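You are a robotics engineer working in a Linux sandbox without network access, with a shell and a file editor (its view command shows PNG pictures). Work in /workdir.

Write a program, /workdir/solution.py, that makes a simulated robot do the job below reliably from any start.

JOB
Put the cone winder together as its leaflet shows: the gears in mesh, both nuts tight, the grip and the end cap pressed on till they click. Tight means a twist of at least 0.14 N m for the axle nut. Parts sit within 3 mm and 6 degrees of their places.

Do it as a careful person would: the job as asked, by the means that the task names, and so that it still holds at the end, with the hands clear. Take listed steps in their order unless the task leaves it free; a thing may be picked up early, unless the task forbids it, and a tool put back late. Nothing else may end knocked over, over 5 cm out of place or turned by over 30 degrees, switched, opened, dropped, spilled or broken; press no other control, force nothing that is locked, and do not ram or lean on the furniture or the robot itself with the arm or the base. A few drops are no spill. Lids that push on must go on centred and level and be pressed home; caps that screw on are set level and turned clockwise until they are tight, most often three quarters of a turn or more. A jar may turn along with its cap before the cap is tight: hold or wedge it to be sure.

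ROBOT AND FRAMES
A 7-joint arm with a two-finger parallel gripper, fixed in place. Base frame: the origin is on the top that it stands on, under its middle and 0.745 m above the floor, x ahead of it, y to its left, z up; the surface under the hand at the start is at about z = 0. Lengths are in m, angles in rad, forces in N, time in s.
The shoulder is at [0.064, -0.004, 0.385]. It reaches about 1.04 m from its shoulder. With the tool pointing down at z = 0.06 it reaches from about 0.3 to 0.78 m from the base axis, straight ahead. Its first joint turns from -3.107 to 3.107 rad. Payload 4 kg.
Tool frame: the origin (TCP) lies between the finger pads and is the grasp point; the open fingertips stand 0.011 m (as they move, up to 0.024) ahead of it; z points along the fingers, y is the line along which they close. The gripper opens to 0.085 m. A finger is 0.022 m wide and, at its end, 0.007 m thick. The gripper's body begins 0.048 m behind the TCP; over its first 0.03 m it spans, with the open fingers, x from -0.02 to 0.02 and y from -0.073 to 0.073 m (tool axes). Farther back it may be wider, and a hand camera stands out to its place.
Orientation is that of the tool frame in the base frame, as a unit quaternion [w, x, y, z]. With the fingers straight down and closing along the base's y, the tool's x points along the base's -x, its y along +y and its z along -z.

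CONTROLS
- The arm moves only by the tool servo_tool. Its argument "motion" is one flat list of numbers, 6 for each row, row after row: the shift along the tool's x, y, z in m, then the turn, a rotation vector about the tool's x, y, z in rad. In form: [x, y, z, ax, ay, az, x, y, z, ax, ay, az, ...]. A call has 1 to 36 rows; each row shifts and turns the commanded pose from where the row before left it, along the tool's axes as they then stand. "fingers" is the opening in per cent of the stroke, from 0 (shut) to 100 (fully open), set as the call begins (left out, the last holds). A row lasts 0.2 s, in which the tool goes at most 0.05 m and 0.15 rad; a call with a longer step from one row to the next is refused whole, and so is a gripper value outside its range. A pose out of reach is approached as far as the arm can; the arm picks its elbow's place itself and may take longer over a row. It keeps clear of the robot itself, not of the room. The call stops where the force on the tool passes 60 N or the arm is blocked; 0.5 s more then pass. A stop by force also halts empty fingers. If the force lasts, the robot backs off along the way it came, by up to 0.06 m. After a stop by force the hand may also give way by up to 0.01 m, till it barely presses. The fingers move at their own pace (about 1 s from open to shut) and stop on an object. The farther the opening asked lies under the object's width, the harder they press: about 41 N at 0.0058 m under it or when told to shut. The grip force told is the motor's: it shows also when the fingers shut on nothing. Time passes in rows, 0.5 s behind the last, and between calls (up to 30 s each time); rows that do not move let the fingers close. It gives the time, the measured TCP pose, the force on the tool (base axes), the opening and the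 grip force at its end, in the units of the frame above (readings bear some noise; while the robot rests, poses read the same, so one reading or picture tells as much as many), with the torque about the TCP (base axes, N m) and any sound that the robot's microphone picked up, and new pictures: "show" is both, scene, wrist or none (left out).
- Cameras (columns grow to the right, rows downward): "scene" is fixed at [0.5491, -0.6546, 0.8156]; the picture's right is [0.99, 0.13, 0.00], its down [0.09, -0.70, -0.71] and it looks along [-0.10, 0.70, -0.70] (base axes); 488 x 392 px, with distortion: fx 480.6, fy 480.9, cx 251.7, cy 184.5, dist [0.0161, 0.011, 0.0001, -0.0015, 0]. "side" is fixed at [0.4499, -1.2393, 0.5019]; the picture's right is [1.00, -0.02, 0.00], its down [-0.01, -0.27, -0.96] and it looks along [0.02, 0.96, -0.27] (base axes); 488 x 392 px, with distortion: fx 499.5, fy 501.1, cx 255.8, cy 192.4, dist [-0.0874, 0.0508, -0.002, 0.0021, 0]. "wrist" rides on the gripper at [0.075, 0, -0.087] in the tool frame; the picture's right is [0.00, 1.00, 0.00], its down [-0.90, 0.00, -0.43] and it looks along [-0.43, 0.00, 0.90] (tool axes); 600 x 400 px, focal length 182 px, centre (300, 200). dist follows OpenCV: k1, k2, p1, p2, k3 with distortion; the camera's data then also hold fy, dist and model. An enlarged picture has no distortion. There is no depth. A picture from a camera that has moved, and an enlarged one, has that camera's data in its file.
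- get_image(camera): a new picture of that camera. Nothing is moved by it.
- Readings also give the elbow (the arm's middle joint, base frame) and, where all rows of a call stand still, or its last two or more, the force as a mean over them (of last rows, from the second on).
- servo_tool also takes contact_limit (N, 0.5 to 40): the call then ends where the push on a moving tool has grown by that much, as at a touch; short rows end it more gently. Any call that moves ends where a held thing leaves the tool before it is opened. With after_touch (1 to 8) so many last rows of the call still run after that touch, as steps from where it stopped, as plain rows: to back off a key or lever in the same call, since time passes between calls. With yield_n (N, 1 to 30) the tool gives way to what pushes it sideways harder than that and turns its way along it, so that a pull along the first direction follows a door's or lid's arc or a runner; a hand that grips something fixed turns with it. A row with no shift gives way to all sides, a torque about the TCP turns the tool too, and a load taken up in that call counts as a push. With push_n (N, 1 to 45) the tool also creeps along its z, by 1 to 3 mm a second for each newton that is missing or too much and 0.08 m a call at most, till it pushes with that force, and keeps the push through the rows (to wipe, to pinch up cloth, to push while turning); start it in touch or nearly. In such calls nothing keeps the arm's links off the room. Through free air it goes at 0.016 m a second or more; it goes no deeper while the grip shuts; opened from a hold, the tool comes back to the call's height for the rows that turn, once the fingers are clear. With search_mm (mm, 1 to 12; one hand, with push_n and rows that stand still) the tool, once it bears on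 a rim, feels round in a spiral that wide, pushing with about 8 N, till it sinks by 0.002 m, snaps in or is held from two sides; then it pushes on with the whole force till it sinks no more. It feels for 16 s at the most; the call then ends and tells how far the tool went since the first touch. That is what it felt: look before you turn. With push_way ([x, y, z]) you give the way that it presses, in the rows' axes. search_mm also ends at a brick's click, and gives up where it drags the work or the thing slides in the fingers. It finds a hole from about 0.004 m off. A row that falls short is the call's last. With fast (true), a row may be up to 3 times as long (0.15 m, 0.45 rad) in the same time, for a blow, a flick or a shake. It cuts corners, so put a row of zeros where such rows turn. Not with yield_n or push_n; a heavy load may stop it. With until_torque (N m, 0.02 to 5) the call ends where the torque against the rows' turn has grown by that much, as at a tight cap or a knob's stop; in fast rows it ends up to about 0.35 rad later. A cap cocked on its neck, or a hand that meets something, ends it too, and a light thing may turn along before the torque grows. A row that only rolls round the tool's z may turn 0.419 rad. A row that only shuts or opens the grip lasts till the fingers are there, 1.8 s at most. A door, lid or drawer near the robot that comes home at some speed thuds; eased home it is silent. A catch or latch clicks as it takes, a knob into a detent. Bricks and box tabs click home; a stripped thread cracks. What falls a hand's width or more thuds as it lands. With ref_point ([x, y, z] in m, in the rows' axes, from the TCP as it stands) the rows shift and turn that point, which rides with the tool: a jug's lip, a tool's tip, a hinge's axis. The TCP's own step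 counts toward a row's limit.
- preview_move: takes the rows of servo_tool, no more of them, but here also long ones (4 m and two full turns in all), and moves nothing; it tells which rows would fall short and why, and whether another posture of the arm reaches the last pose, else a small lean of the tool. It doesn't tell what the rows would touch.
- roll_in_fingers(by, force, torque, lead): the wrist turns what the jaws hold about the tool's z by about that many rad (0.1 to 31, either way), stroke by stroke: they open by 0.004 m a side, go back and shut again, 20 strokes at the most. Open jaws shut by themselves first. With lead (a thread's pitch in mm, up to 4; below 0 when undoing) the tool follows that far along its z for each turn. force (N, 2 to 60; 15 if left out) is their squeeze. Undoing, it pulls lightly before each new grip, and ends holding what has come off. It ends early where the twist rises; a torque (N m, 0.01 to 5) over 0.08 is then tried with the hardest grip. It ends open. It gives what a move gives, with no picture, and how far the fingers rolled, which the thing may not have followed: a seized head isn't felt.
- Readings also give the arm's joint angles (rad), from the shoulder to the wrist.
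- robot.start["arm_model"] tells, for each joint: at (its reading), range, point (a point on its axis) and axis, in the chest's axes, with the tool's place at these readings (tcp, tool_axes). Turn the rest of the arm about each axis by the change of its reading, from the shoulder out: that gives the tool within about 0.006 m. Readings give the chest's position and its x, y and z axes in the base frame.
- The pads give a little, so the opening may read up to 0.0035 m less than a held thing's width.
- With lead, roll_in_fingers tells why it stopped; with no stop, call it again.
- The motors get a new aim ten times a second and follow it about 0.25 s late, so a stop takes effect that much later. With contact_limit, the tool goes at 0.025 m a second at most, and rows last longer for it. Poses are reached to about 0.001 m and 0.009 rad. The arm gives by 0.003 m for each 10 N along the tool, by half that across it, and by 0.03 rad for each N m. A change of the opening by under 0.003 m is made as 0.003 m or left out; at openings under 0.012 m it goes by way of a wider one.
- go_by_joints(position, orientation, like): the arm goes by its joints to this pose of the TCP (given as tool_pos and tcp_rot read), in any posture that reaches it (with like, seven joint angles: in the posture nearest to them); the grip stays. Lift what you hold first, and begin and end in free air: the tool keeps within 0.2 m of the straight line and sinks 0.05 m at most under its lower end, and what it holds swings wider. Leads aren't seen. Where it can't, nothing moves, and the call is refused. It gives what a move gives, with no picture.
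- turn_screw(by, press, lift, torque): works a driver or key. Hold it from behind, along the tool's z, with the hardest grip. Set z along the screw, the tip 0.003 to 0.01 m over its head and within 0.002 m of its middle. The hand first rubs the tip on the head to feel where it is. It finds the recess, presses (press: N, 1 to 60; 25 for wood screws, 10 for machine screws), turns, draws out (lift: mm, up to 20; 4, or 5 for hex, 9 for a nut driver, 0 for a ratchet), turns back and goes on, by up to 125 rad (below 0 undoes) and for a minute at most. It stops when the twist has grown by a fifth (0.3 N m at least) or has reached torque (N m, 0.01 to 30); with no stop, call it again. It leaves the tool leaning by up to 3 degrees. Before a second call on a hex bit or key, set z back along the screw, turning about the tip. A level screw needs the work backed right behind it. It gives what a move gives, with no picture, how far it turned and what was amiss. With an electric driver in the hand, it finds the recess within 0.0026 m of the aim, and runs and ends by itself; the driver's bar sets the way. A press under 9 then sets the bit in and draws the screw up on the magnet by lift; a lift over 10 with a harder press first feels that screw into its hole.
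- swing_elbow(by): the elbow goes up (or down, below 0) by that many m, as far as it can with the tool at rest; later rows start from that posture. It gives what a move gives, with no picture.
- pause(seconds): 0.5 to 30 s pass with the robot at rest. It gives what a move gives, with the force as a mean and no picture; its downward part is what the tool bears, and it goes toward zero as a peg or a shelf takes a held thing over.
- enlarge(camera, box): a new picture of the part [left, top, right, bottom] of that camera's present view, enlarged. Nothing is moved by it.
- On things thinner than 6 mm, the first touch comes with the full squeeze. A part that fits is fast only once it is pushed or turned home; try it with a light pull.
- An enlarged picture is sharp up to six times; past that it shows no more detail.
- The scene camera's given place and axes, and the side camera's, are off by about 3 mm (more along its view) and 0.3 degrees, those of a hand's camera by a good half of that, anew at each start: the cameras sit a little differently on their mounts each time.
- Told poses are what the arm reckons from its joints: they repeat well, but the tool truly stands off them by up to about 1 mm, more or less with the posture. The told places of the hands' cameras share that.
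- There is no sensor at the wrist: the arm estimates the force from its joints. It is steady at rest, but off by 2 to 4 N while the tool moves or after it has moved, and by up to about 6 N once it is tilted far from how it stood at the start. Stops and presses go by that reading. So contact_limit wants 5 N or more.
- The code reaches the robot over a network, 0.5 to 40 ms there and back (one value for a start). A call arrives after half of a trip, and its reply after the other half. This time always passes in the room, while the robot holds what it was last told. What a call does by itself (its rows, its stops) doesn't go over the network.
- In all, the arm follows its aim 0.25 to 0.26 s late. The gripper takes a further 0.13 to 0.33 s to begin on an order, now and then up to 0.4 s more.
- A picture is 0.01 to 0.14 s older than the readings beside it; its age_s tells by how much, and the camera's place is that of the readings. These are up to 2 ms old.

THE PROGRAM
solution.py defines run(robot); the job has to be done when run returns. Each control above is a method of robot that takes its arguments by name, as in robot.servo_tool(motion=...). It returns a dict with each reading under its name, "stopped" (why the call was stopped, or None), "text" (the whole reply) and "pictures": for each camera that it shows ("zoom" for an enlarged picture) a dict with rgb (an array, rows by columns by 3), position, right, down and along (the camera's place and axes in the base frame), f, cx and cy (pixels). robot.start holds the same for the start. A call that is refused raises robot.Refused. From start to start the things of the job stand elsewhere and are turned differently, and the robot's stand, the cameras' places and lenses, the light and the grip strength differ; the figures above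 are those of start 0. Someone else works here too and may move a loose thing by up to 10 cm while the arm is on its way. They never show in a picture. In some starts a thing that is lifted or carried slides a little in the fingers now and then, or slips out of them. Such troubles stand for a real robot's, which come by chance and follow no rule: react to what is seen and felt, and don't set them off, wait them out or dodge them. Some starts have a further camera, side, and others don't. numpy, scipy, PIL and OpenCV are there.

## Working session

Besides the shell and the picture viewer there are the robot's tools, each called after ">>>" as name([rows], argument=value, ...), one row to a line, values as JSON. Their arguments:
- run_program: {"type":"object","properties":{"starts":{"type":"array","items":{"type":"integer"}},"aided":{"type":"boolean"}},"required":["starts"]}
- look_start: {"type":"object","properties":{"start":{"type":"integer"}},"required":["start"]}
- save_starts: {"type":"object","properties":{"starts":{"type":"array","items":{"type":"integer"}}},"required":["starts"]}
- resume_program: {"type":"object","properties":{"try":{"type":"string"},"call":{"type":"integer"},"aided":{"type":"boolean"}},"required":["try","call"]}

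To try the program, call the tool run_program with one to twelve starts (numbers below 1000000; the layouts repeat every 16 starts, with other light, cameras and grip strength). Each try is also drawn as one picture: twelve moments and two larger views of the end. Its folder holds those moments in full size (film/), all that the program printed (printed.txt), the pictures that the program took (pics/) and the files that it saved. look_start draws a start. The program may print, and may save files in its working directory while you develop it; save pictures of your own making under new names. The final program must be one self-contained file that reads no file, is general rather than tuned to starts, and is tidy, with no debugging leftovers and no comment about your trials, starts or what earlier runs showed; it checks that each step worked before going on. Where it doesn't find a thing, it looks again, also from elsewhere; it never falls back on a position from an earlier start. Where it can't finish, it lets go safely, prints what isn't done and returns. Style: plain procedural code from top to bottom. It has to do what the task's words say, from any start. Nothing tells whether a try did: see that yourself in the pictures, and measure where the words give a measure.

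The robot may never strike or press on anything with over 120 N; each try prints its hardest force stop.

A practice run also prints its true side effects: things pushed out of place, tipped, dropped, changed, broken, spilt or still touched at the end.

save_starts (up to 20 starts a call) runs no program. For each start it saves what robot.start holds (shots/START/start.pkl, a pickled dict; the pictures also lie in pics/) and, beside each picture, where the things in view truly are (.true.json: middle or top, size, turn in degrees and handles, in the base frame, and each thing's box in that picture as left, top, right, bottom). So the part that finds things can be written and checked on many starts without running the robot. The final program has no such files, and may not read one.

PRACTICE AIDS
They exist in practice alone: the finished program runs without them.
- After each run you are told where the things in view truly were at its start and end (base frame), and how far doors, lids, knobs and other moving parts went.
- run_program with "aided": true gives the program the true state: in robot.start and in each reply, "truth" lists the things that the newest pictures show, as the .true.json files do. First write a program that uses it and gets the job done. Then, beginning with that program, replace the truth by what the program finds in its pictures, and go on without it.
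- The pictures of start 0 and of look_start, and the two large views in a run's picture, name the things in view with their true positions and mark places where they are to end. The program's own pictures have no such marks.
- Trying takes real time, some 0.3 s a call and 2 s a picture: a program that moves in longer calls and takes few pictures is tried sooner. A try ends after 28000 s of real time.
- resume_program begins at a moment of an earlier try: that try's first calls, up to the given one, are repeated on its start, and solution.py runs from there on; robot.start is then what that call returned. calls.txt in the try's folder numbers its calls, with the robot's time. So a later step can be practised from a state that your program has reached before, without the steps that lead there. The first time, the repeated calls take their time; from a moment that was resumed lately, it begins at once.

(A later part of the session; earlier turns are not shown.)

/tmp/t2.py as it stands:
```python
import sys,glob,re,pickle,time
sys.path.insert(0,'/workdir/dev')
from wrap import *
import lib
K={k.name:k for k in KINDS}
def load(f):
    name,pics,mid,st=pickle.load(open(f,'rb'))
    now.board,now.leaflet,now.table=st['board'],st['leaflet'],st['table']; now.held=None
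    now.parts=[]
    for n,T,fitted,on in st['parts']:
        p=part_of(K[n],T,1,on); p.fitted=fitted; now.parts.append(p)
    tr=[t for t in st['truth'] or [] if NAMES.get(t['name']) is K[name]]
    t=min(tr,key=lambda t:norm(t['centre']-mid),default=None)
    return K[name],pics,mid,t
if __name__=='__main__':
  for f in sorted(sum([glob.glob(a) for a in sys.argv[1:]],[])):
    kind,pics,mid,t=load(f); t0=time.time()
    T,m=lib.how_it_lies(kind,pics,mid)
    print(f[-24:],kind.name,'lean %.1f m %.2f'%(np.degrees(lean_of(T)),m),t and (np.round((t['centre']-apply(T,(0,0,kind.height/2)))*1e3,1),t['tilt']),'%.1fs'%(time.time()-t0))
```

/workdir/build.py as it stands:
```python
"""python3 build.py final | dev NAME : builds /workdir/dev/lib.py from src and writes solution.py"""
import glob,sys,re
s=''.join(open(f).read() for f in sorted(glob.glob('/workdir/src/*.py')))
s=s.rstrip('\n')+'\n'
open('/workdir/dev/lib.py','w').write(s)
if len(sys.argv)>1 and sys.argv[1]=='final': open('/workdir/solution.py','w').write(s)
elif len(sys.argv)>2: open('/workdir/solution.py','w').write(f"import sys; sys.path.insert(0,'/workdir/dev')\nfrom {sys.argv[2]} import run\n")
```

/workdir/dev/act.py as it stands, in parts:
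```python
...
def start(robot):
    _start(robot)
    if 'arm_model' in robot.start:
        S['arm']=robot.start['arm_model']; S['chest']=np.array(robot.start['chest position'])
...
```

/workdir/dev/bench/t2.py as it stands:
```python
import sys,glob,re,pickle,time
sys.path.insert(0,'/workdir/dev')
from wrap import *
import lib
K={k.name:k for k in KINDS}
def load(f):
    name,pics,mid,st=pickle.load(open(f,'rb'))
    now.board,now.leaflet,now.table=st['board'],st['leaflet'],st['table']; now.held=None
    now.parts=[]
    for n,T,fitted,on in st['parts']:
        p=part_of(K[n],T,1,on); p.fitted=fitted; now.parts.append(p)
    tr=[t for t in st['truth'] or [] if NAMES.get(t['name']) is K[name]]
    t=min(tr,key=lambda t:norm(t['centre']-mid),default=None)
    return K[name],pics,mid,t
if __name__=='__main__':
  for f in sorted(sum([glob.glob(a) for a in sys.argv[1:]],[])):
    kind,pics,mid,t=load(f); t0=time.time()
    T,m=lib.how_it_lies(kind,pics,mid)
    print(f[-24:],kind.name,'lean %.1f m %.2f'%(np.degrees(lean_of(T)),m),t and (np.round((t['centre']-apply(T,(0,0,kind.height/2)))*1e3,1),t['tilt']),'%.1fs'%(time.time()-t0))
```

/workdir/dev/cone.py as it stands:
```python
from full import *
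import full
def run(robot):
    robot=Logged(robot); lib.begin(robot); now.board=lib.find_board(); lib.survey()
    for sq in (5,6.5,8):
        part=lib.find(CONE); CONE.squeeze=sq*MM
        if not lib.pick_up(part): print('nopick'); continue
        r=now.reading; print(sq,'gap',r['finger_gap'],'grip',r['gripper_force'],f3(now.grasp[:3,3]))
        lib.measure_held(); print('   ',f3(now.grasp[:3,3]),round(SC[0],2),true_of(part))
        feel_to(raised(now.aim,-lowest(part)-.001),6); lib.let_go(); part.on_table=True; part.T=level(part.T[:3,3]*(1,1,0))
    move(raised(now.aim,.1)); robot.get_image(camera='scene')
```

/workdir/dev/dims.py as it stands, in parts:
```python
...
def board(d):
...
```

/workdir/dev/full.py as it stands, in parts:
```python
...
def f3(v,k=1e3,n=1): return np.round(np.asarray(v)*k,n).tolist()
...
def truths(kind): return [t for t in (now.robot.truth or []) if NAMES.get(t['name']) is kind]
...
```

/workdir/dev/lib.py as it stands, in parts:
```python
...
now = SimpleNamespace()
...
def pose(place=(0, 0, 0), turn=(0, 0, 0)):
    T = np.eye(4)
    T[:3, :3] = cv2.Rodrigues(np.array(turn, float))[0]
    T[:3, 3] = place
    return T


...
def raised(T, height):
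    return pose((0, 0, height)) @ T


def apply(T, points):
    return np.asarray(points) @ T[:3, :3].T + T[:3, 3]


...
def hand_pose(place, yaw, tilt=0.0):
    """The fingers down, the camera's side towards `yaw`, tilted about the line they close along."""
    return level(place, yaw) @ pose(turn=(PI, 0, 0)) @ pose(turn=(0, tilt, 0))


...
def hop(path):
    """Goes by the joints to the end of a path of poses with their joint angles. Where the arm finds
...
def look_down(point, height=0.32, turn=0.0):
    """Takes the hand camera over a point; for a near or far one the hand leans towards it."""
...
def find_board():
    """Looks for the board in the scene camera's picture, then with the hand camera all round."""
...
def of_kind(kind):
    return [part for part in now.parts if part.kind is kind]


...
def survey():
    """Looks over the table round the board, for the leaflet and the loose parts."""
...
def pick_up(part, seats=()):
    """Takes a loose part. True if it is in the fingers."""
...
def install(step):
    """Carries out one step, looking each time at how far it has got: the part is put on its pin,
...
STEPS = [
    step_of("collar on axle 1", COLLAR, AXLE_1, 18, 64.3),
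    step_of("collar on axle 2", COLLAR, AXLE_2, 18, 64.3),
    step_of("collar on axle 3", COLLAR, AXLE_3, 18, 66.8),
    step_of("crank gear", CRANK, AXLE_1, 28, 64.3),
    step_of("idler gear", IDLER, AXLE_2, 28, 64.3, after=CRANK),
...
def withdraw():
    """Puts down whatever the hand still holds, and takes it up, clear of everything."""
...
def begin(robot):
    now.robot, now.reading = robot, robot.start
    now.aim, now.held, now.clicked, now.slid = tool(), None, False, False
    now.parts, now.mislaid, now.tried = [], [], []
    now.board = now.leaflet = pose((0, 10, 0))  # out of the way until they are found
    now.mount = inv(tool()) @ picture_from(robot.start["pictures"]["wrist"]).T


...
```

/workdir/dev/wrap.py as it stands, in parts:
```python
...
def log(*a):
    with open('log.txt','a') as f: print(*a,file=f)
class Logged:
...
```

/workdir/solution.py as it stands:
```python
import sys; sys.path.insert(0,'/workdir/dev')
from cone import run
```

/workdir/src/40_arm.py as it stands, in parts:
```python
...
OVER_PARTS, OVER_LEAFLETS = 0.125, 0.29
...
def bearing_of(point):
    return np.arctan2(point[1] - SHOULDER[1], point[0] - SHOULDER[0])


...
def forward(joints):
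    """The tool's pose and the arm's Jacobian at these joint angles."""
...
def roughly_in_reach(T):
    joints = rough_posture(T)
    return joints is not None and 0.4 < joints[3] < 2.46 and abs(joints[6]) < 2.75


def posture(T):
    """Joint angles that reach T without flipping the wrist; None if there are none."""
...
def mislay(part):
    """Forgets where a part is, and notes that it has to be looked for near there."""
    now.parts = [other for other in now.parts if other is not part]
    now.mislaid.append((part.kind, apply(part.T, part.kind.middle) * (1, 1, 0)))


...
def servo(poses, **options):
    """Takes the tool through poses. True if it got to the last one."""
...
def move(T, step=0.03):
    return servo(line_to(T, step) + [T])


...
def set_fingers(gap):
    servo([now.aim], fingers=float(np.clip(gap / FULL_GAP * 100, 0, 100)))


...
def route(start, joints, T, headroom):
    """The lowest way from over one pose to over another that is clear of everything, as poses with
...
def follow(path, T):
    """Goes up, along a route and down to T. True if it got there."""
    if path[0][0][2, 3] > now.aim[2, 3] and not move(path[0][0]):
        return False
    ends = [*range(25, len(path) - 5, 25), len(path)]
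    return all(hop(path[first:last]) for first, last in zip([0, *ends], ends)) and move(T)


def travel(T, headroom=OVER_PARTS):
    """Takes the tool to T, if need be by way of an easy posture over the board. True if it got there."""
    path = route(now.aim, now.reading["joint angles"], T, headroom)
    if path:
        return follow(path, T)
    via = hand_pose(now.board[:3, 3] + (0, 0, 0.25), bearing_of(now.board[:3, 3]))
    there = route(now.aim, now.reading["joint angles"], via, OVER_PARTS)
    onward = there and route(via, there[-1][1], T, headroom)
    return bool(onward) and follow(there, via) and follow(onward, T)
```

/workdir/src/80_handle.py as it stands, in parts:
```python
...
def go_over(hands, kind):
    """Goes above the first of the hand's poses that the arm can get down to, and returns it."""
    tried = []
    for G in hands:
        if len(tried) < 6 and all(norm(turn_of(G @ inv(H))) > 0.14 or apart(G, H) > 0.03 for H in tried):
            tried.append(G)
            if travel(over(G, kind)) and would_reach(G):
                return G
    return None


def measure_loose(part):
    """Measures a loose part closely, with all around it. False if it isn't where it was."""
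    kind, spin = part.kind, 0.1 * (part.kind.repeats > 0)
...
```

```bash
cd /workdir && python3 - <<'E'
p='src/80_handle.py'; s=open(p).read()
old='''                return G
    return None


def measure_loose'''
new='''                return G
            now.tried.append(G)
    return None


def measure_loose'''
assert old in s; s=s.replace(old,new); open(p,'w').write(s)
E
cat > dev/limit.py <<'E'
from full import *
import full
def run(robot):
    robot=Logged(robot); lib.begin(robot); now.board=lib.find_board(); now.leaflet = now.board @ pose((0, 0.148, 0))
    for k in range(2):
        q=np.array([0.499,0.735,1.421,1.806,-1.395,1.95,-2.9]); q2=q+(0,0,0,0,0,.25,-.3)
        T=forward(q)[0]; print('travel',lib.look_down(T[:3,3]*(1,1,0),.44))
        q0=np.array(now.reading['joint angles'])
        print('hop',lib.hop([(forward(u)[0],u) for u in np.linspace(q0,q,20)]),now.reading['joint angles'])
        print('move',move(forward(q2)[0]),now.reading['joint angles'])
        if k==0: print('out',lib.look_down(now.board[:3,3]),now.reading['joint angles'])
        else: print('out',lib.travel(hand_pose((.5,.05,.2),1.,.9)),now.reading['joint angles'])
E
python3 build.py dev limit
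```

```text
(no output)
```

>>> run_program(starts=[205], aided=true)

```text
start 205: the program ran to its end; ended at 116 s after 40 calls; force stops 0; side effects: none; picture: runs/040_start205/film.png
truly, at the start (base frame, m): white spacer collar middle [0.401, 0.199, 0.005], turned -29.0 degrees; white spacer collar middle [0.316, 0.4, 0.005], turned -71.0 degrees; white spacer collar middle [0.255, 0.416, 0.005], turned -24.0 degrees; large crank gear middle [0.141, 0.367, 0.018], turned -12.0 degrees; dark idler gear middle [0.185, 0.235, 0.012], turned -49.0 degrees; geared spindle middle [0.622, 0.294, 0.05], turned -118.0 degrees; empty green card cone middle [0.549, 0.081, 0.055], turned 131.0 degrees; yarn guide middle [0.349, 0.167, 0.053], turned 150.0 degrees; blue tension roller middle [0.579, 0.426, 0.012], turned -135.0 degrees; axle nut middle [0.36, 0.425, 0.007], turned -103.0 degrees; axle nut middle [0.52, 0.427, 0.007], turned 78.0 degrees; red crank grip middle [0.39, 0.249, 0.024], turned -108.0 degrees; black end cap middle [0.631, 0.511, 0.007], turned -33.0 degrees; cone winder leaflet middle [0.385, 0.564, 0.133], turned 0.0 degrees
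truly, at the end (base frame, m): white spacer collar middle [0.401, 0.199, 0.005], turned -29.0 degrees; white spacer collar middle [0.316, 0.4, 0.005], turned -71.0 degrees; white spacer collar middle [0.255, 0.416, 0.005], turned -24.0 degrees; large crank gear middle [0.141, 0.367, 0.018], turned -12.0 degrees; dark idler gear middle [0.185, 0.235, 0.012], turned -49.0 degrees; geared spindle middle [0.622, 0.294, 0.05], turned -118.0 degrees; empty green card cone middle [0.549, 0.081, 0.055], turned 131.0 degrees; yarn guide middle [0.349, 0.167, 0.053], turned 150.0 degrees; blue tension roller middle [0.579, 0.426, 0.012], turned -135.0 degrees; axle nut middle [0.36, 0.425, 0.007], turned -103.0 degrees; axle nut middle [0.52, 0.427, 0.007], turned 78.0 degrees; red crank grip middle [0.39, 0.249, 0.024], turned -108.0 degrees; black end cap middle [0.631, 0.511, 0.007], turned -33.0 degrees; dark swift arm middle [0.74, 0.365, 0.01], turned 90.0 degrees
travel True
hop True [0.483, 0.691, 1.356, 1.806, -1.365, 1.89, -2.908]
move False [0.485, 0.707, 1.381, 1.799, -1.37, 2.051, -3.061]
out True [0.773, 0.34, -0.003, 1.735, 0.005, 1.065, -0.003]
travel True
hop True [0.48, 0.691, 1.354, 1.803, -1.367, 1.89, -2.913]
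move False [0.489, 0.707, 1.386, 1.803, -1.37, 2.049, -3.061]
out True [-1.148, 1.098, -1.063, 2.176, -0.028, 0.126, 1.532]
```

```bash
cd /workdir && tail -32 runs/040_start205/log.txt | cut -c1-230
```

```text
10 go_by_joints {} t: 27.9 | p: [0.3862, 0.3188, 0.1399] | F: [0.3, -0.8, 1.5] | gap: 0.0851 | grip: 0.0 | q: [0.766, 0.705, -0.009, 1.815, 0.012, 0.62, -0.798]
11 servo_tool {'motion': 2} t: 28.9 | p: [0.3864, 0.319, 0.1252] | F: [0.3, -1.4, 0.9] | gap: 0.0851 | grip: 0.1 | q: [0.766, 0.737, -0.007, 1.82, 0.01, 0.585, -0.798]
12 get_image {'camera': 'wrist'} 
13 enlarge {'camera': 'wrist'} 
14 enlarge {'camera': 'wrist'} 
15 servo_tool {'motion': 2} t: 29.9 | p: [0.3859, 0.3184, 0.1398] | F: [0.4, -1.6, -0.1] | gap: 0.0851 | grip: 0.1 | q: [0.766, 0.705, -0.007, 1.817, 0.01, 0.618, -0.796]
16 go_by_joints {} t: 35.0 | p: [0.3859, 0.3182, 0.2] | F: [1.1, -1.3, 0.1] | gap: 0.0851 | grip: 0.0 | q: [0.756, 0.593, -0.019, 1.773, 0.012, 0.773, 0.775]
17 servo_tool {'motion': 2} t: 36.0 | p: [0.386, 0.3182, 0.2] | F: [1.1, -1.1, 0.1] | gap: 0.0851 | grip: 0.0 | q: [0.756, 0.593, -0.019, 1.773, 0.012, 0.773, 0.775]
18 get_image {'camera': 'wrist'} 
19 enlarge {'camera': 'wrist'} 
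20 enlarge {'camera': 'wrist'} 
21 go_by_joints {} t: 41.2 | p: [0.3862, 0.319, 0.1398] | F: [-0.1, -0.9, 0.7] | gap: 0.0851 | grip: 0.1 | q: [0.738, 0.709, -0.047, 1.81, 0.049, 0.627, 2.313]
22 servo_tool {'motion': 2} t: 42.1 | p: [0.3862, 0.3189, 0.1251] | F: [-0.5, -1.1, 1.3] | gap: 0.0851 | grip: 0.1 | q: [0.738, 0.738, -0.047, 1.817, 0.054, 0.59, 2.307]
23 get_image {'camera': 'wrist'} 
24 enlarge {'camera': 'wrist'} 
25 enlarge {'camera': 'wrist'} 
## 25 42 find_board -> T[385.2, 319.8, 0.0] yaw 0.2 lean 0.0
26 servo_tool {'motion': 8} t: 46.7 | p: [0.3862, 0.3192, 0.3201] | F: [-0.9, -1.4, -0.1] | gap: 0.0851 | grip: 0.1 | q: [0.709, 0.431, -0.089, 1.597, 0.038, 1.119, 2.32]
27 go_by_joints {} t: 54.1 | p: [0.4918, 0.0805, 0.44] | F: [-0.1, -0.5, -0.3] | gap: 0.0851 | grip: 0.2 | q: [0.195, 0.302, 0.021, 1.388, -0.007, 1.449, 0.012]
28 servo_tool {'motion': 2} t: 55.0 | p: [0.4918, 0.0806, 0.4399] | F: [-0.1, -0.4, -0.3] | gap: 0.0851 | grip: 0.0 | q: [0.195, 0.302, 0.021, 1.388, -0.007, 1.447, 0.012]
29 go_by_joints {} t: 64.1 | p: [0.5306, 0.0879, 0.4115] | F: [0.3, -0.3, 0.5] | gap: 0.0851 | grip: 0.0 | q: [0.483, 0.691, 1.356, 1.806, -1.365, 1.89, -2.908]
30 servo_tool {'motion': 5} t: 65.3 | p: [0.5066, 0.1101, 0.4363] | F: [0.3, 0.1, 0.8] | gap: 0.0851 | grip: 0.1 | q: [0.485, 0.707, 1.381, 1.799, -1.37, 2.051, -3.061] | out of reach, approached as far as the arm can: row 3 (row 
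31 go_by_joints {} t: 78.9 | p: [0.4055, 0.2224, 0.3402] | F: [-0.1, 0.2, 0.5] | gap: 0.0851 | grip: 0.2 | q: [0.091, 0.375, -0.183, 1.747, -0.44, 1.161, 1.412]
32 go_by_joints {} t: 83.6 | p: [0.3566, 0.2917, 0.3203] | F: [-0.2, -2.0, 0.6] | gap: 0.0851 | grip: 0.1 | q: [0.775, 0.339, -0.003, 1.735, 0.005, 1.065, -0.003]
33 servo_tool {'motion': 2} t: 84.5 | p: [0.3565, 0.2917, 0.3201] | F: [-0.2, -2.0, 0.7] | gap: 0.0851 | grip: 0.1 | q: [0.773, 0.34, -0.003, 1.735, 0.005, 1.065, -0.003]
34 go_by_joints {} t: 86.7 | p: [0.4915, 0.0801, 0.4403] | F: [-0.2, -1.4, 0.9] | gap: 0.0851 | grip: 0.1 | q: [0.176, 0.304, 0.0, 1.382, -0.007, 1.452, 0.009]
35 servo_tool {'motion': 2} t: 87.6 | p: [0.4916, 0.0803, 0.4399] | F: [-0.1, -1.4, 0.9] | gap: 0.0851 | grip: 0.2 | q: [0.178, 0.305, 0.002, 1.382, -0.005, 1.452, 0.007]
36 go_by_joints {} t: 96.7 | p: [0.5313, 0.0878, 0.4121] | F: [-0.3, 0.0, -1.0] | gap: 0.0851 | grip: 0.0 | q: [0.48, 0.691, 1.354, 1.803, -1.367, 1.89, -2.913]
37 servo_tool {'motion': 5} t: 97.8 | p: [0.5062, 0.11, 0.4363] | F: [0.1, -0.2, 0.7] | gap: 0.0851 | grip: 0.0 | q: [0.489, 0.707, 1.386, 1.803, -1.37, 2.049, -3.061] | out of reach, approached as far as the arm can: row 3 (row 3
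38 go_by_joints {} t: 113.2 | p: [0.4738, 0.0463, 0.2078] | F: [-0.5, 0.9, -0.4] | gap: 0.0851 | grip: 0.1 | q: [-0.97, 0.857, -0.831, 2.026, -0.323, 0.531, 2.004]
39 go_by_joints {} t: 115.3 | p: [0.5004, 0.0502, 0.1999] | F: [1.4, -0.7, -0.7] | gap: 0.0851 | grip: 0.0 | q: [-1.148, 1.098, -1.063, 2.176, -0.028, 0.126, 1.531]
40 servo_tool {'motion': 2} t: 116.2 | p: [0.5003, 0.0503, 0.1997] | F: [1.4, -0.7, -0.6] | gap: 0.0851 | grip: 0.0 | q: [-1.148, 1.098, -1.063, 2.176, -0.028, 0.126, 1.532]
```

```bash
cd /workdir && cat > dev/latedrop.py <<'E'
from full import *
import full
full.QUIET=True
def drop(part,rng):
    kind=part.kind; part.fitted=False
    if not lib.pick_up(part): return 'nopick'
    for _ in range(30):
        at=(rng.uniform(-.15,.22),rng.uniform(-.16,.08),0); P=apply(now.board,at)
        tilt=rng.choice([0,.3,.5,-.3]); G=hand_pose(P+(0,0,rng.uniform(.25,.27)),bearing_of(P)+rng.uniform(-1.5,1.5),tilt)
        if roughly_in_reach(G) and posture(G) is not None and lib.travel(G): break
    now.held=None; set_fingers(part.width+.02); servo([now.aim]*4); lib.mislay(part)
    now.robot.get_image(camera='scene')
    tr=[(f3(apply(inv(now.board),t['centre']),n=0),t['tilt']) for t in truths(kind)]
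    log('## DROPPED',kind.name,tr); return str(tr)
def run(robot):
    robot=Logged(robot); t=time.time(); lib.begin(robot)
    try:
        now.board=lib.find_board(); lib.survey()
        rng=np.random.default_rng(int(abs(now.board[0,3]*1e7))%100000)
        for step in STEPS: lib.install(step)
        for k in (-1,-1,-2,-1):
            step=STEPS[k]; n=robot.n
            try: out=drop(of_kind(step.kind)[0],rng)
            except Slipped: out='slip'
            print(step.kind.name[:4],out,end=' '); lib.install(step); print(robot.n-n); log('## STEP',0,'done',step.name,robot.n-n)
    except Exception as e: print(str(e) if isinstance(e,RuntimeError) else traceback.format_exc()[-600:])
    lib.withdraw()
    print('calls',now.robot.n,'sim',now.reading['clock'],'real',round(time.time()-t))
E
python3 build.py dev latedrop
```

```text
(no output)
```

>>> run_program(starts=[221,210,215,218], aided=true)

```text
start 221: the program ran to its end; ended at 3105 s after 1628 calls; force stops 0; side effects: none; picture: runs/041_start221/film.png
truly, at the start (base frame, m): white spacer collar middle [0.401, 0.199, 0.005], turned -29.0 degrees; white spacer collar middle [0.316, 0.4, 0.005], turned -71.0 degrees; white spacer collar middle [0.255, 0.416, 0.005], turned -24.0 degrees; large crank gear middle [0.141, 0.367, 0.018], turned -12.0 degrees; dark idler gear middle [0.185, 0.235, 0.012], turned -49.0 degrees; geared spindle middle [0.622, 0.294, 0.05], turned -118.0 degrees; empty green card cone middle [0.549, 0.081, 0.055], turned 131.0 degrees; yarn guide middle [0.349, 0.167, 0.053], turned 150.0 degrees; blue tension roller middle [0.579, 0.426, 0.012], turned -135.0 degrees; axle nut middle [0.36, 0.425, 0.007], turned -103.0 degrees; axle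 nut middle [0.52, 0.427, 0.007], turned 78.0 degrees; red crank grip middle [0.39, 0.249, 0.024], turned -108.0 degrees; black end cap middle [0.631, 0.511, 0.007], turned -33.0 degrees
truly, at the end (base frame, m): white spacer collar middle [0.429, 0.32, 0.023], turned -58.0 degrees; white spacer collar middle [0.378, 0.32, 0.023], turned -113.0 degrees; white spacer collar middle [0.297, 0.32, 0.023], turned 144.0 degrees; large crank gear middle [0.297, 0.32, 0.046], turned -2.0 degrees; dark idler gear middle [0.377, 0.32, 0.04], turned -97.0 degrees; geared spindle middle [0.429, 0.32, 0.078], turned -81.0 degrees; empty green card cone middle [0.429, 0.319, 0.103], turned -52.0 degrees; yarn guide middle [0.505, 0.165, 0.053], turned -66.0 degrees; blue tension roller middle [0.497, 0.29, 0.03], turned -159.0 degrees; axle nut middle [0.297, 0.32, 0.059], turned -91.0 degrees; axle nut middle [0.378, 0.32, 0.059], turned 84.0 degrees; red crank grip middle [0.26, 0.321, 0.064], turned -179.0 degrees; black end cap middle [0.497, 0.29, 0.051], turned -148.0 degrees; dark swift arm middle [0.74, 0.365, 0.01], turned 90.0 degrees; pale swift arm middle [0.8, 0.365, 0.01], turned 90.0 degrees; cone winder leaflet middle [0.385, 0.564, 0.133], turned 0.0 degrees
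cone [([-0.0, -139.0, 55.0], 0)] 57
cone [([196.0, 96.0, 18.0], 98)] 136
yarn [([-138.0, -141.0, 53.0], 0)] the yarn guide could not be fitted
calls 1624 sim 3105.2 real 2908

start 210: the program ran to its end; ended at 3313 s after 1720 calls; force stops 0; side effects: none; picture: runs/041_start210/film.png
truly, at the start (base frame, m): white spacer collar middle [0.196, 0.391, 0.005], turned 120.0 degrees; white spacer collar middle [0.568, 0.205, 0.005], turned -120.0 degrees; white spacer collar middle [0.643, 0.117, 0.005], turned -139.0 degrees; large crank gear middle [0.301, 0.179, 0.018], turned -115.0 degrees; dark idler gear middle [0.282, 0.331, 0.012], turned 2.0 degrees; geared spindle middle [0.695, 0.273, 0.05], turned 15.0 degrees; empty green card cone middle [0.458, 0.091, 0.055], turned -28.0 degrees; yarn guide middle [0.692, 0.411, 0.053], turned 127.0 degrees; blue tension roller middle [0.464, 0.203, 0.012], turned 57.0 degrees; axle nut middle [0.211, 0.494, 0.007], turned -127.0 degrees; axle nut middle [0.528, 0.43, 0.007], turned 155.0 degrees; red crank grip middle [0.372, 0.419, 0.024], turned -97.0 degrees; black end cap middle [0.544, 0.077, 0.007], turned 50.0 degrees
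truly, at the end (base frame, m): white spacer collar middle [0.397, 0.32, 0.023], turned 160.0 degrees; white spacer collar middle [0.478, 0.32, 0.023], turned -103.0 degrees; white spacer collar middle [0.53, 0.32, 0.023], turned -115.0 degrees; large crank gear middle [0.397, 0.32, 0.046], turned -2.0 degrees; dark idler gear middle [0.478, 0.32, 0.04], turned -38.0 degrees; geared spindle middle [0.53, 0.32, 0.078], turned 20.0 degrees; empty green card cone middle [0.53, 0.32, 0.103], turned 56.0 degrees; yarn guide middle [0.61, 0.095, 0.053], turned -78.0 degrees; blue tension roller middle [0.597, 0.29, 0.03], turned 64.0 degrees; axle nut middle [0.478, 0.32, 0.059], turned -89.0 degrees; axle nut middle [0.397, 0.32, 0.059], turned 162.0 degrees; red crank grip middle [0.36, 0.321, 0.064], turned -114.0 degrees; black end cap middle [0.597, 0.29, 0.05], turned 80.0 degrees; dark swift arm middle [0.84, 0.365, 0.01], turned 90.0 degrees
cone [([254.0, -22.0, 18.0], 98)] 166
cone [([30.0, -141.0, 55.0], 0)] 57
yarn [([-296.0, 45.0, 9.0], 93)] the yarn guide could not be fitted
calls 1720 sim 3312.9 real 3176

start 215: the program ran to its end; ended at 1491 s after 740 calls; force stops 0; side effects: none; picture: runs/041_start215/film.png
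truly, at the start (base frame, m): white spacer collar middle [0.319, 0.14, 0.005], turned -73.0 degrees; white spacer collar middle [0.187, 0.093, 0.005], turned 147.0 degrees; white spacer collar middle [0.373, 0.204, 0.005], turned 67.0 degrees; large crank gear middle [0.198, 0.316, 0.018], turned -5.0 degrees; dark idler gear middle [0.165, 0.438, 0.012], turned -10.0 degrees; geared spindle middle [0.584, 0.07, 0.05], turned 136.0 degrees; empty green card cone middle [0.632, 0.245, 0.055], turned 58.0 degrees; yarn guide middle [0.646, 0.421, 0.053], turned -101.0 degrees; blue tension roller middle [0.433, 0.082, 0.012], turned -156.0 degrees; axle nut middle [0.312, 0.413, 0.007], turned -29.0 degrees; axle nut middle [0.566, 0.173, 0.007], turned 127.0 degrees; red crank grip middle [0.442, 0.178, 0.024], turned 144.0 degrees; black end cap middle [0.381, 0.111, 0.007], turned 61.0 degrees
truly, at the end (base frame, m): white spacer collar middle [0.48, 0.32, 0.023], turned -92.0 degrees; white spacer collar middle [0.427, 0.32, 0.023], turned -172.0 degrees; white spacer collar middle [0.347, 0.32, 0.023], turned 72.0 degrees; large crank gear middle [0.347, 0.32, 0.046], turned 0.0 degrees; dark idler gear middle [0.428, 0.32, 0.04], turned -80.0 degrees; geared spindle middle [0.479, 0.32, 0.078], turned -158.0 degrees; empty green card cone middle [0.526, 0.155, 0.055], turned -91.0 degrees; yarn guide middle [0.547, 0.347, 0.071], turned 0.0 degrees; blue tension roller middle [0.547, 0.29, 0.03], turned -78.0 degrees; axle nut middle [0.428, 0.32, 0.059], turned 67.0 degrees; axle nut middle [0.347, 0.32, 0.059], turned 150.0 degrees; red crank grip middle [0.31, 0.32, 0.064], turned 141.0 degrees; black end cap middle [0.547, 0.29, 0.05], turned 49.0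 degrees; dark swift arm middle [0.79, 0.365, 0.01], turned 90.0 degrees; cone winder leaflet middle [0.435, 0.564, 0.133], turned 0.0 degrees
cone [([-137.0, -141.0, 18.0], 98)] 137
cone [([-32.0, -139.0, 18.0], 98)] the cone was not found
calls 740 sim 1491.5 real 1228

start 218: the program ran to its end; ended at 3021 s after 1563 calls; force stops 0; side effects: none; picture: runs/041_start218/film.png
truly, at the start (base frame, m): white spacer collar middle [0.324, 0.153, 0.005], turned -168.0 degrees; white spacer collar middle [0.215, 0.22, 0.005], turned 12.0 degrees; white spacer collar middle [0.274, 0.165, 0.005], turned 19.0 degrees; large crank gear middle [0.185, 0.332, 0.018], turned -17.0 degrees; dark idler gear middle [0.166, 0.457, 0.012], turned -75.0 degrees; geared spindle middle [0.64, 0.334, 0.05], turned 94.0 degrees; empty green card cone middle [0.438, 0.127, 0.055], turned -173.0 degrees; yarn guide middle [0.6, 0.432, 0.053], turned -2.0 degrees; blue tension roller middle [0.621, 0.217, 0.012], turned 28.0 degrees; axle nut middle [0.415, 0.424, 0.007], turned -139.0 degrees; axle nut middle [0.546, 0.217, 0.007], turned 117.0 degrees; red crank grip middle [0.368, 0.25, 0.024], turned 21.0 degrees; black end cap middle [0.569, 0.12, 0.007], turned -111.0 degrees
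truly, at the end (base frame, m): large crank gear middle [0.347, 0.32, 0.046], turned -2.0 degrees; dark idler gear middle [0.428, 0.32, 0.04], turned -137.0 degrees; geared spindle middle [0.479, 0.32, 0.078], turned 99.0 degrees; empty green card cone middle [0.48, 0.32, 0.103], turned 101.0 degrees; yarn guide middle [0.446, 0.165, 0.053], turned -66.0 degrees; blue tension roller middle [0.547, 0.29, 0.03], turned 30.0 degrees; axle nut middle [0.347, 0.32, 0.059], turned -145.0 degrees; axle nut middle [0.428, 0.32, 0.059], turned 92.0 degrees; red crank grip middle [0.31, 0.321, 0.064], turned -43.0 degrees; black end cap middle [0.547, 0.29, 0.05], turned -92.0 degrees; cone winder leaflet middle [0.435, 0.564, 0.133], turned 0.0 degrees
cone [([218.0, -97.0, 55.0], 0)] 57
cone [([117.0, -215.0, 18.0], 98)] 105
yarn [([-120.0, -178.0, 16.0], 97)] the yarn guide could not be fitted
calls 1561 sim 3020.7 real 2774
```

```bash
cd /workdir; grep '^## ' runs/041_start215/log.txt | tac | sed '/DROPPED/q' | tac | cut -c4-190 | head -60; echo; grep '^## ' runs/041_start221/log.txt | tac | sed '/DROPPED/q' | tac | cut -c4-170 | head -24; grep -c REFUSED runs/041*/log.txt
```

```text
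DROPPED cone [([-32.0, -139.0, 18.0], 98)]
711 1409 how_it_lies cone [2] [391.7, 220.6, 17.2] -> ('T[386.0, 233.2, 22.9] yaw -71.9 lean 98.0', 1.5126) low -2.9 TRUE-d [0.1, -0.3, 2.8] yaw -165.0 tilt 98 dbg 93
711 1409 inspect cone [392.7, 219.9, 20.0] -> None added
711 1409 find cone -> cone T[386.0, 233.2, 25.8] yaw -71.9 lean 98.0
717 1428 measure_loose cone -> True T[386.0, 233.6, 25.8] yaw -71.9 lean 98.0 TRUE-d [-0.0, -0.7, -0.1] yaw -165.0 tilt 98 dbg 94
720 1431 go_over [23] cone -> T[414.4, 146.9, 29.9] yaw 108.1 lean 148.5
724 1437 measure_held -> True score 0.77 grasp [-76.3, -0.5, 51.6] d [-0.4, -0.4, 0.7] [0.8, 0.6, -0.0] TRUE-d [0.1, -1.3, -0.2] yaw -165.0 tilt 98 dbg 95
725 1439 pick_up cone [60] -> True
726 1439 measure_held -> True score 0.78 grasp [-76.2, -0.4, 51.8] d [0.1, 0.1, 0.2] [-0.2, 0.0, 0.0] TRUE-d [0.2, -1.1, -0.6] yaw -166.0 tilt 98 dbg 96
732 1454 go_over [207] cone -> T[510.0, 162.1, 90.7] yaw 156.0 lean 114.0
734 1454 measure_held -> True score 0.78 grasp [-76.2, -0.5, 51.6] d [0.1, -0.1, -0.2] [-0.1, 0.1, 0.0] TRUE-d [0.2, 0.0, 1.6] yaw -91.0 tilt 0 dbg 97
739 1461 mislay cone -> None
739 1461 set_down -> None

DROPPED yarn guide [([-138.0, -141.0, 53.0], 0)]
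732 1461 how_it_lies yarn guide [2] [245.9, 178.6, 23.2] -> ('T[245.9, 178.7, -0.7] yaw 80.6 lean 0.0', 1.3841) low -0.7 TRUE-d [0.1, 0.3, 0.3] yaw 80.0 tilt 0 dbg 97
732 1461 inspect yarn guide [242.8, 179.2, 20.0] -> None added
732 1461 find yarn guide -> yarn guide T[245.9, 178.7, 0.0] yaw 80.6 lean 0.0
737 1487 measure_loose yarn guide -> True T[246.2, 178.6, 0.0] yaw 80.3 lean 0.0 TRUE-d [-0.2, 0.4, -0.4] yaw 80.0 tilt 0 dbg 98
740 1492 go_over [10] yarn guide -> T[258.8, 176.4, 65.9] yaw 170.3 lean 148.5
744 1498 measure_held -> True score 0.78 grasp [22.6, -0.1, 64.0] d [-1.3, -0.2, 0.6] [0.0, -1.1, -0.0] TRUE-d [0.2, -0.6, -0.6] yaw 80.0 tilt 0 dbg 99
745 1500 pick_up yarn guide [2] -> True
746 1500 measure_held -> True score 0.77 grasp [22.6, -0.2, 64.9] d [0.0, -0.1, 0.9] [0.0, 0.0, 0.2] TRUE-d [0.6, -1.0, 1.0] yaw 80.0 tilt 0 dbg 100
751 1507 go_over [333] yarn guide -> T[552.7, 102.4, 67.4] yaw -168.0 lean 149.8
753 1507 measure_held -> True score 0.83 grasp [22.2, 0.0, 63.5] d [-0.4, 0.3, -1.4] [-0.1, -0.4, 0.2] TRUE-d [0.0, -0.8, -0.4] yaw 102.0 tilt 1 dbg 101
758 1515 mislay yarn guide -> None
758 1515 set_down -> None
771 1537 how_it_lies yarn guide [2] [539.0, 98.9, 14.4] -> ('T[540.6, 100.3, -0.8] yaw 101.7 lean 0.0', 1.3543) low -0.8 TRUE-d [0.4, -0.3, 0.4] yaw 102.0 tilt 0 dbg 1
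771 1537 inspect yarn guide [551.5, 102.2, 20.0] -> None added
771 1537 find yarn guide -> yarn guide T[540.6, 100.3, 0.0] yaw 101.7 lean 0.0
776 1562 measure_loose yarn guide -> True T[540.2, 100.4, 0.0] yaw 101.8 lean 0.0 TRUE-d [0.8, -0.4, -0.4] yaw 102.0 tilt 0 dbg 103
779 1565 go_over [23] yarn guide -> T[540.2, 100.4, 69.6] yaw -168.2 lean 180.0
783 1572 measure_held -> True score 0.68 grasp [-0.1, -0.1, 69.5] d [-0.1, -0.1, -0.0] [-0.0, -0.2, 0.3] TRUE-d [0.7, -0.3, -0.4] yaw 102.0 tilt 0 dbg 104
784 1574 pick_up yarn guide [2] -> True
784 1574 lower_on yarn guide -> False left 32.0
785 1574 measure_held -> True score 0.67 grasp [-0.7, -0.0, 69.2] d [-0.6, 0.0, -0.3] [-0.0, -0.5, 0.0] TRUE-d [0.1, -0.4, -0.7] yaw 102.0 tilt 0 dbg 105
789 1577 go_over [369] yarn guide -> T[539.8, 99.8, 69.2] yaw -168.0 lean 179.4
791 1577 measure_held -> True score 0.62 grasp [-0.7, -0.2, 69.1] d [-0.1, -0.2, -0.1] [0.1, -0.0, -0.2] TRUE-d [0.5, -0.1, -0.3] yaw 102.0 tilt 1 dbg 106
runs/041_start210/log.txt:0
runs/041_start215/log.txt:0
runs/041_start218/log.txt:2
runs/041_start221/log.txt:4
```

```bash
cd /workdir && tail -22 runs/041_start215/log.txt | cut -c1-330; grep -B1 -A3 REFUSED runs/041_start218/log.txt | cut -c1-230
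```

```text
725 servo_tool {'motion': 5} t: 1439.0 | p: [0.4145, 0.1466, 0.0801] | F: [0.8, -3.7, 1.1] | gap: 0.0307 | grip: 15.8 | q: [-0.305, 0.955, -0.41, 1.988, -0.414, 0.473, -0.838]
## 725 1439 pick_up cone [60] -> True
726 enlarge {'camera': 'wrist'} 
## 726 1439 measure_held -> True score 0.78 grasp [-76.2, -0.4, 51.8] d [0.1, 0.1, 0.2] [-0.2, 0.0, 0.0] TRUE-d [0.2, -1.1, -0.6] yaw -166.0 tilt 98 dbg 96
727 servo_tool {'motion': 10} t: 1442.4 | p: [0.4151, 0.147, 0.3399] | F: [0.4, -2.1, 1.5] | gap: 0.0307 | grip: 15.6 | q: [-0.332, 0.389, -0.421, 1.801, -0.414, 1.159, -1.126]
728 go_by_joints {} t: 1445.3 | p: [0.3832, 0.029, 0.2376] | F: [-1.4, -0.8, 1.1] | gap: 0.0307 | grip: 15.5 | q: [0.503, 0.463, 0.229, 1.965, 0.206, 0.99, -1.611]
729 go_by_joints {} t: 1448.2 | p: [0.4838, 0.0421, 0.2912] | F: [-1.7, -1.6, 1.5] | gap: 0.0307 | grip: 15.6 | q: [1.155, 0.572, 0.609, 2.119, 0.956, 0.777, -2.222]
730 go_by_joints {} t: 1450.3 | p: [0.5101, 0.1619, 0.3402] | F: [-0.3, -0.7, 1.1] | gap: 0.0307 | grip: 15.4 | q: [1.552, 0.63, 0.822, 2.217, 1.44, 0.663, -2.609]
731 servo_tool {'motion': 8} t: 1453.6 | p: [0.5101, 0.1617, 0.1508] | F: [0.1, -1.2, 1.8] | gap: 0.0307 | grip: 16.0 | q: [0.483, 1.237, -0.649, 2.154, 1.927, 1.78, -3.058]
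732 preview_move {'motion': 1} every row is in reach
## 732 1454 go_over [207] cone -> T[510.0, 162.1, 90.7] yaw 156.0 lean 114.0
733 enlarge {'camera': 'wrist'} 
734 enlarge {'camera': 'wrist'} 
## 734 1454 measure_held -> True score 0.78 grasp [-76.2, -0.5, 51.6] d [0.1, -0.1, -0.2] [-0.1, 0.1, 0.0] TRUE-d [0.2, 0.0, 1.6] yaw -91.0 tilt 0 dbg 97
735 preview_move {'motion': 1} every row is in reach
736 servo_tool {'motion': 3} t: 1456.1 | p: [0.5103, 0.1614, 0.1152] | F: [-1.6, -0.7, 2.9] | gap: 0.0307 | grip: 15.8 | q: [0.438, 1.374, -0.695, 2.112, 2.011, 1.878, -3.058]
737 servo_tool {'motion': 8, 'contact_limit': 6} t: 1458.2 | p: [0.5109, 0.1618, 0.0894] | F: [-2.0, -1.7, 6.5] | gap: 0.0307 | grip: 15.4 | q: [0.431, 1.45, -0.688, 2.075, 2.059, 1.906, -3.065]
738 servo_tool {'motion': 1, 'fingers': 48.43668136370333} t: 1459.5 | p: [0.5106, 0.1617, 0.0882] | F: [-2.1, -1.3, 2.5] | gap: 0.0408 | grip: 0.1 | q: [0.421, 1.454, -0.7, 2.077, 2.066, 1.909, -3.054]
739 servo_tool {'motion': 4} t: 1460.9 | p: [0.5104, 0.1615, 0.1501] | F: [-1.7, -1.6, 1.0] | gap: 0.0408 | grip: 0.0 | q: [0.428, 1.281, -0.731, 2.154, 1.958, 1.861, -3.023]
## 739 1461 mislay cone -> None
## 739 1461 set_down -> None
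740 servo_tool {'motion': 5} t: 1491.5 | p: [0.5107, 0.1606, 0.2496] | F: [-1.6, -1.3, -0.2] | gap: 0.0408 | grip: 0.1 | q: [0.403, 0.984, -0.806, 2.208, 1.803, 1.752, -2.871]
553 go_by_joints {} t: 1135.2 | p: [0.3485, 0.3188, 0.2662] | F: [0.7, -3.1, -1.7] | gap: 0.0275 | grip: 21.9 | q: [1.358, 0.417, 0.3, 1.955, 0.454, 0.747, -1.33]
REFUSED go_by_joints {} it found no way there; nothing moved
554 go_by_joints {} t: 1136.6 | p: [0.326, 0.3162, 0.2674] | F: [1.4, -2.7, -2.9] | gap: 0.0275 | grip: 22.2 | q: [1.487, 0.38, 0.358, 2.046, 0.534, 0.691, -1.557]
REFUSED go_by_joints {} it found no way there; nothing moved
555 servo_tool {'motion': 2} t: 1138.5 | p: [0.3021, 0.3133, 0.2685] | F: [1.0, -1.4, -2.5] | gap: 0.0275 | grip: 22.2 | q: [1.321, 0.326, 0.051, 2.128, 0.759, 0.712, -1.925]
556 servo_tool {'motion': 2} t: 1139.4 | p: [0.3023, 0.3133, 0.2683] | F: [0.9, -1.4, -2.7] | gap: 0.0275 | grip: 22.4 | q: [1.321, 0.326, 0.051, 2.126, 0.759, 0.712, -1.923]
557 servo_tool {'motion': 1, 'fingers': 57.647058823529406} t: 1140.8 | p: [0.3023, 0.3133, 0.2683] | F: [0.9, -1.3, -2.5] | gap: 0.0488 | grip: 0.0 | q: [1.321, 0.326, 0.051, 2.126, 0.759, 0.712, -1.923] | heard: thud
```

View /workdir/runs/041_start215/film.png

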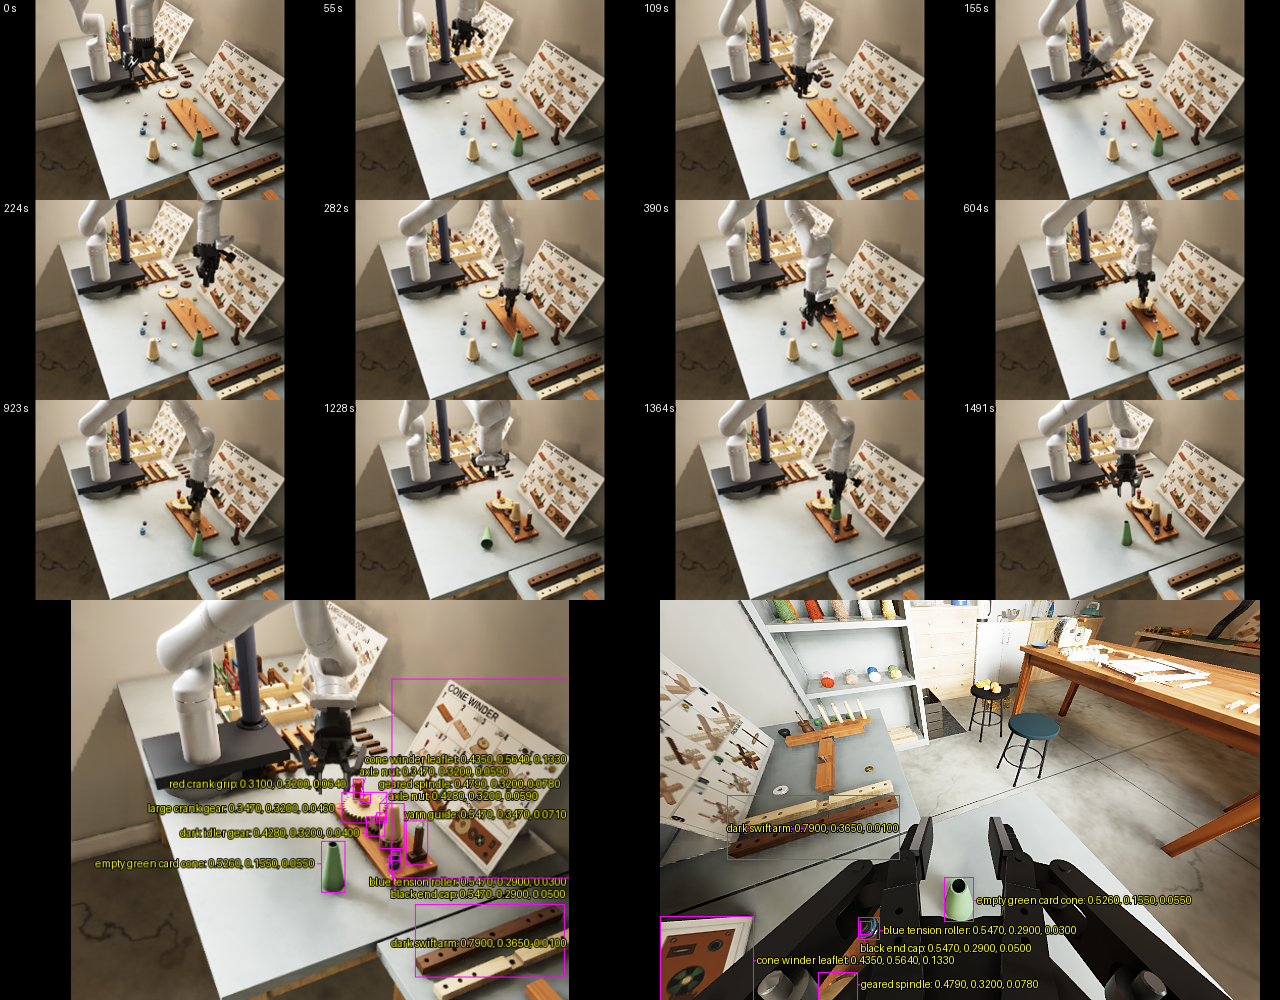

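```bash
cd /workdir && python3 - <<'E'
p='src/40_arm.py'; s=open(p).read()
old=s[s.index('def travel(T, headroom=OVER_PARTS):'):]
new='''def travel(T, headroom=OVER_PARTS):
    """Takes the tool to T, if need be by way of an easy posture over the board. Where the arm can't
    leave its posture, it first goes higher. True if it got there."""
    path = route(now.aim, now.reading["joint angles"], T, headroom)
    if path:
        return follow(path, T)
    via = hand_pose(now.board[:3, 3] + (0, 0, 0.25), bearing_of(now.board[:3, 3]))
    onward = posture(via) is not None and route(via, posture(via), T, headroom)
    while onward:
        there = route(now.aim, now.reading["joint angles"], via, OVER_PARTS)
        if there:
            return follow(there, via) and follow(onward, T)
        if now.aim[2, 3] > 0.45 or not move(raised(now.aim, 0.05)):
            break
    return False

'''
s=s.replace(old,new); open(p,'w').write(s)
E
python3 build.py; cat > /tmp/t47.py <<'E'
import sys; sys.path.insert(0,'/tmp')
from t2 import *
load('runs/041_start215/lie_093.pkl')
now.robot=SimpleNamespace(start=pickle.load(open(glob.glob('/workdir/shots/*/start.pkl')[0],'rb')))
now.reading={'finger_gap':.0408}
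via = hand_pose(now.board[:3, 3] + (0, 0, 0.25), bearing_of(now.board[:3, 3]))
for q in ([0.428, 1.281, -0.731, 2.154, 1.958, 1.861, -3.023],[0.403, 0.984, -0.806, 2.208, 1.803, 1.752, -2.871]):
    T=forward(q)[0]; p=route(T,q,via,OVER_PARTS); print(T[:3,3],p and (len(p),[round(u[2,3],2) for u,_ in p[::8]]))
E
python3 /tmp/t47.py
```

```text
[0.51015422 0.16130354 0.15020446] (50, [np.float64(0.34), np.float64(0.34), np.float64(0.32), np.float64(0.31), np.float64(0.3), np.float64(0.31), np.float64(0.33)])
[0.51064561 0.16128125 0.24953849] (62, [np.float64(0.25), np.float64(0.24), np.float64(0.23), np.float64(0.22), np.float64(0.21), np.float64(0.21), np.float64(0.21), np.float64(0.23)])
```

```bash
cd /workdir && python3 build.py final && python3 -m pyflakes solution.py 2>&1 | head; awk 'length>120' solution.py | wc -l; grep -n -B3 '^# ------' solution.py | grep -A3 -B1 -- '-[^ ]' | head -5; python3 -c "import ast;ast.parse(open('solution.py').read())"; cp solution.py /tmp/solution_v042.py
```

```text
python3.13: No module named pyflakes
0
24-now = SimpleNamespace()
25-
26-
27:# ---------------------------------------------------------------- poses
--
```

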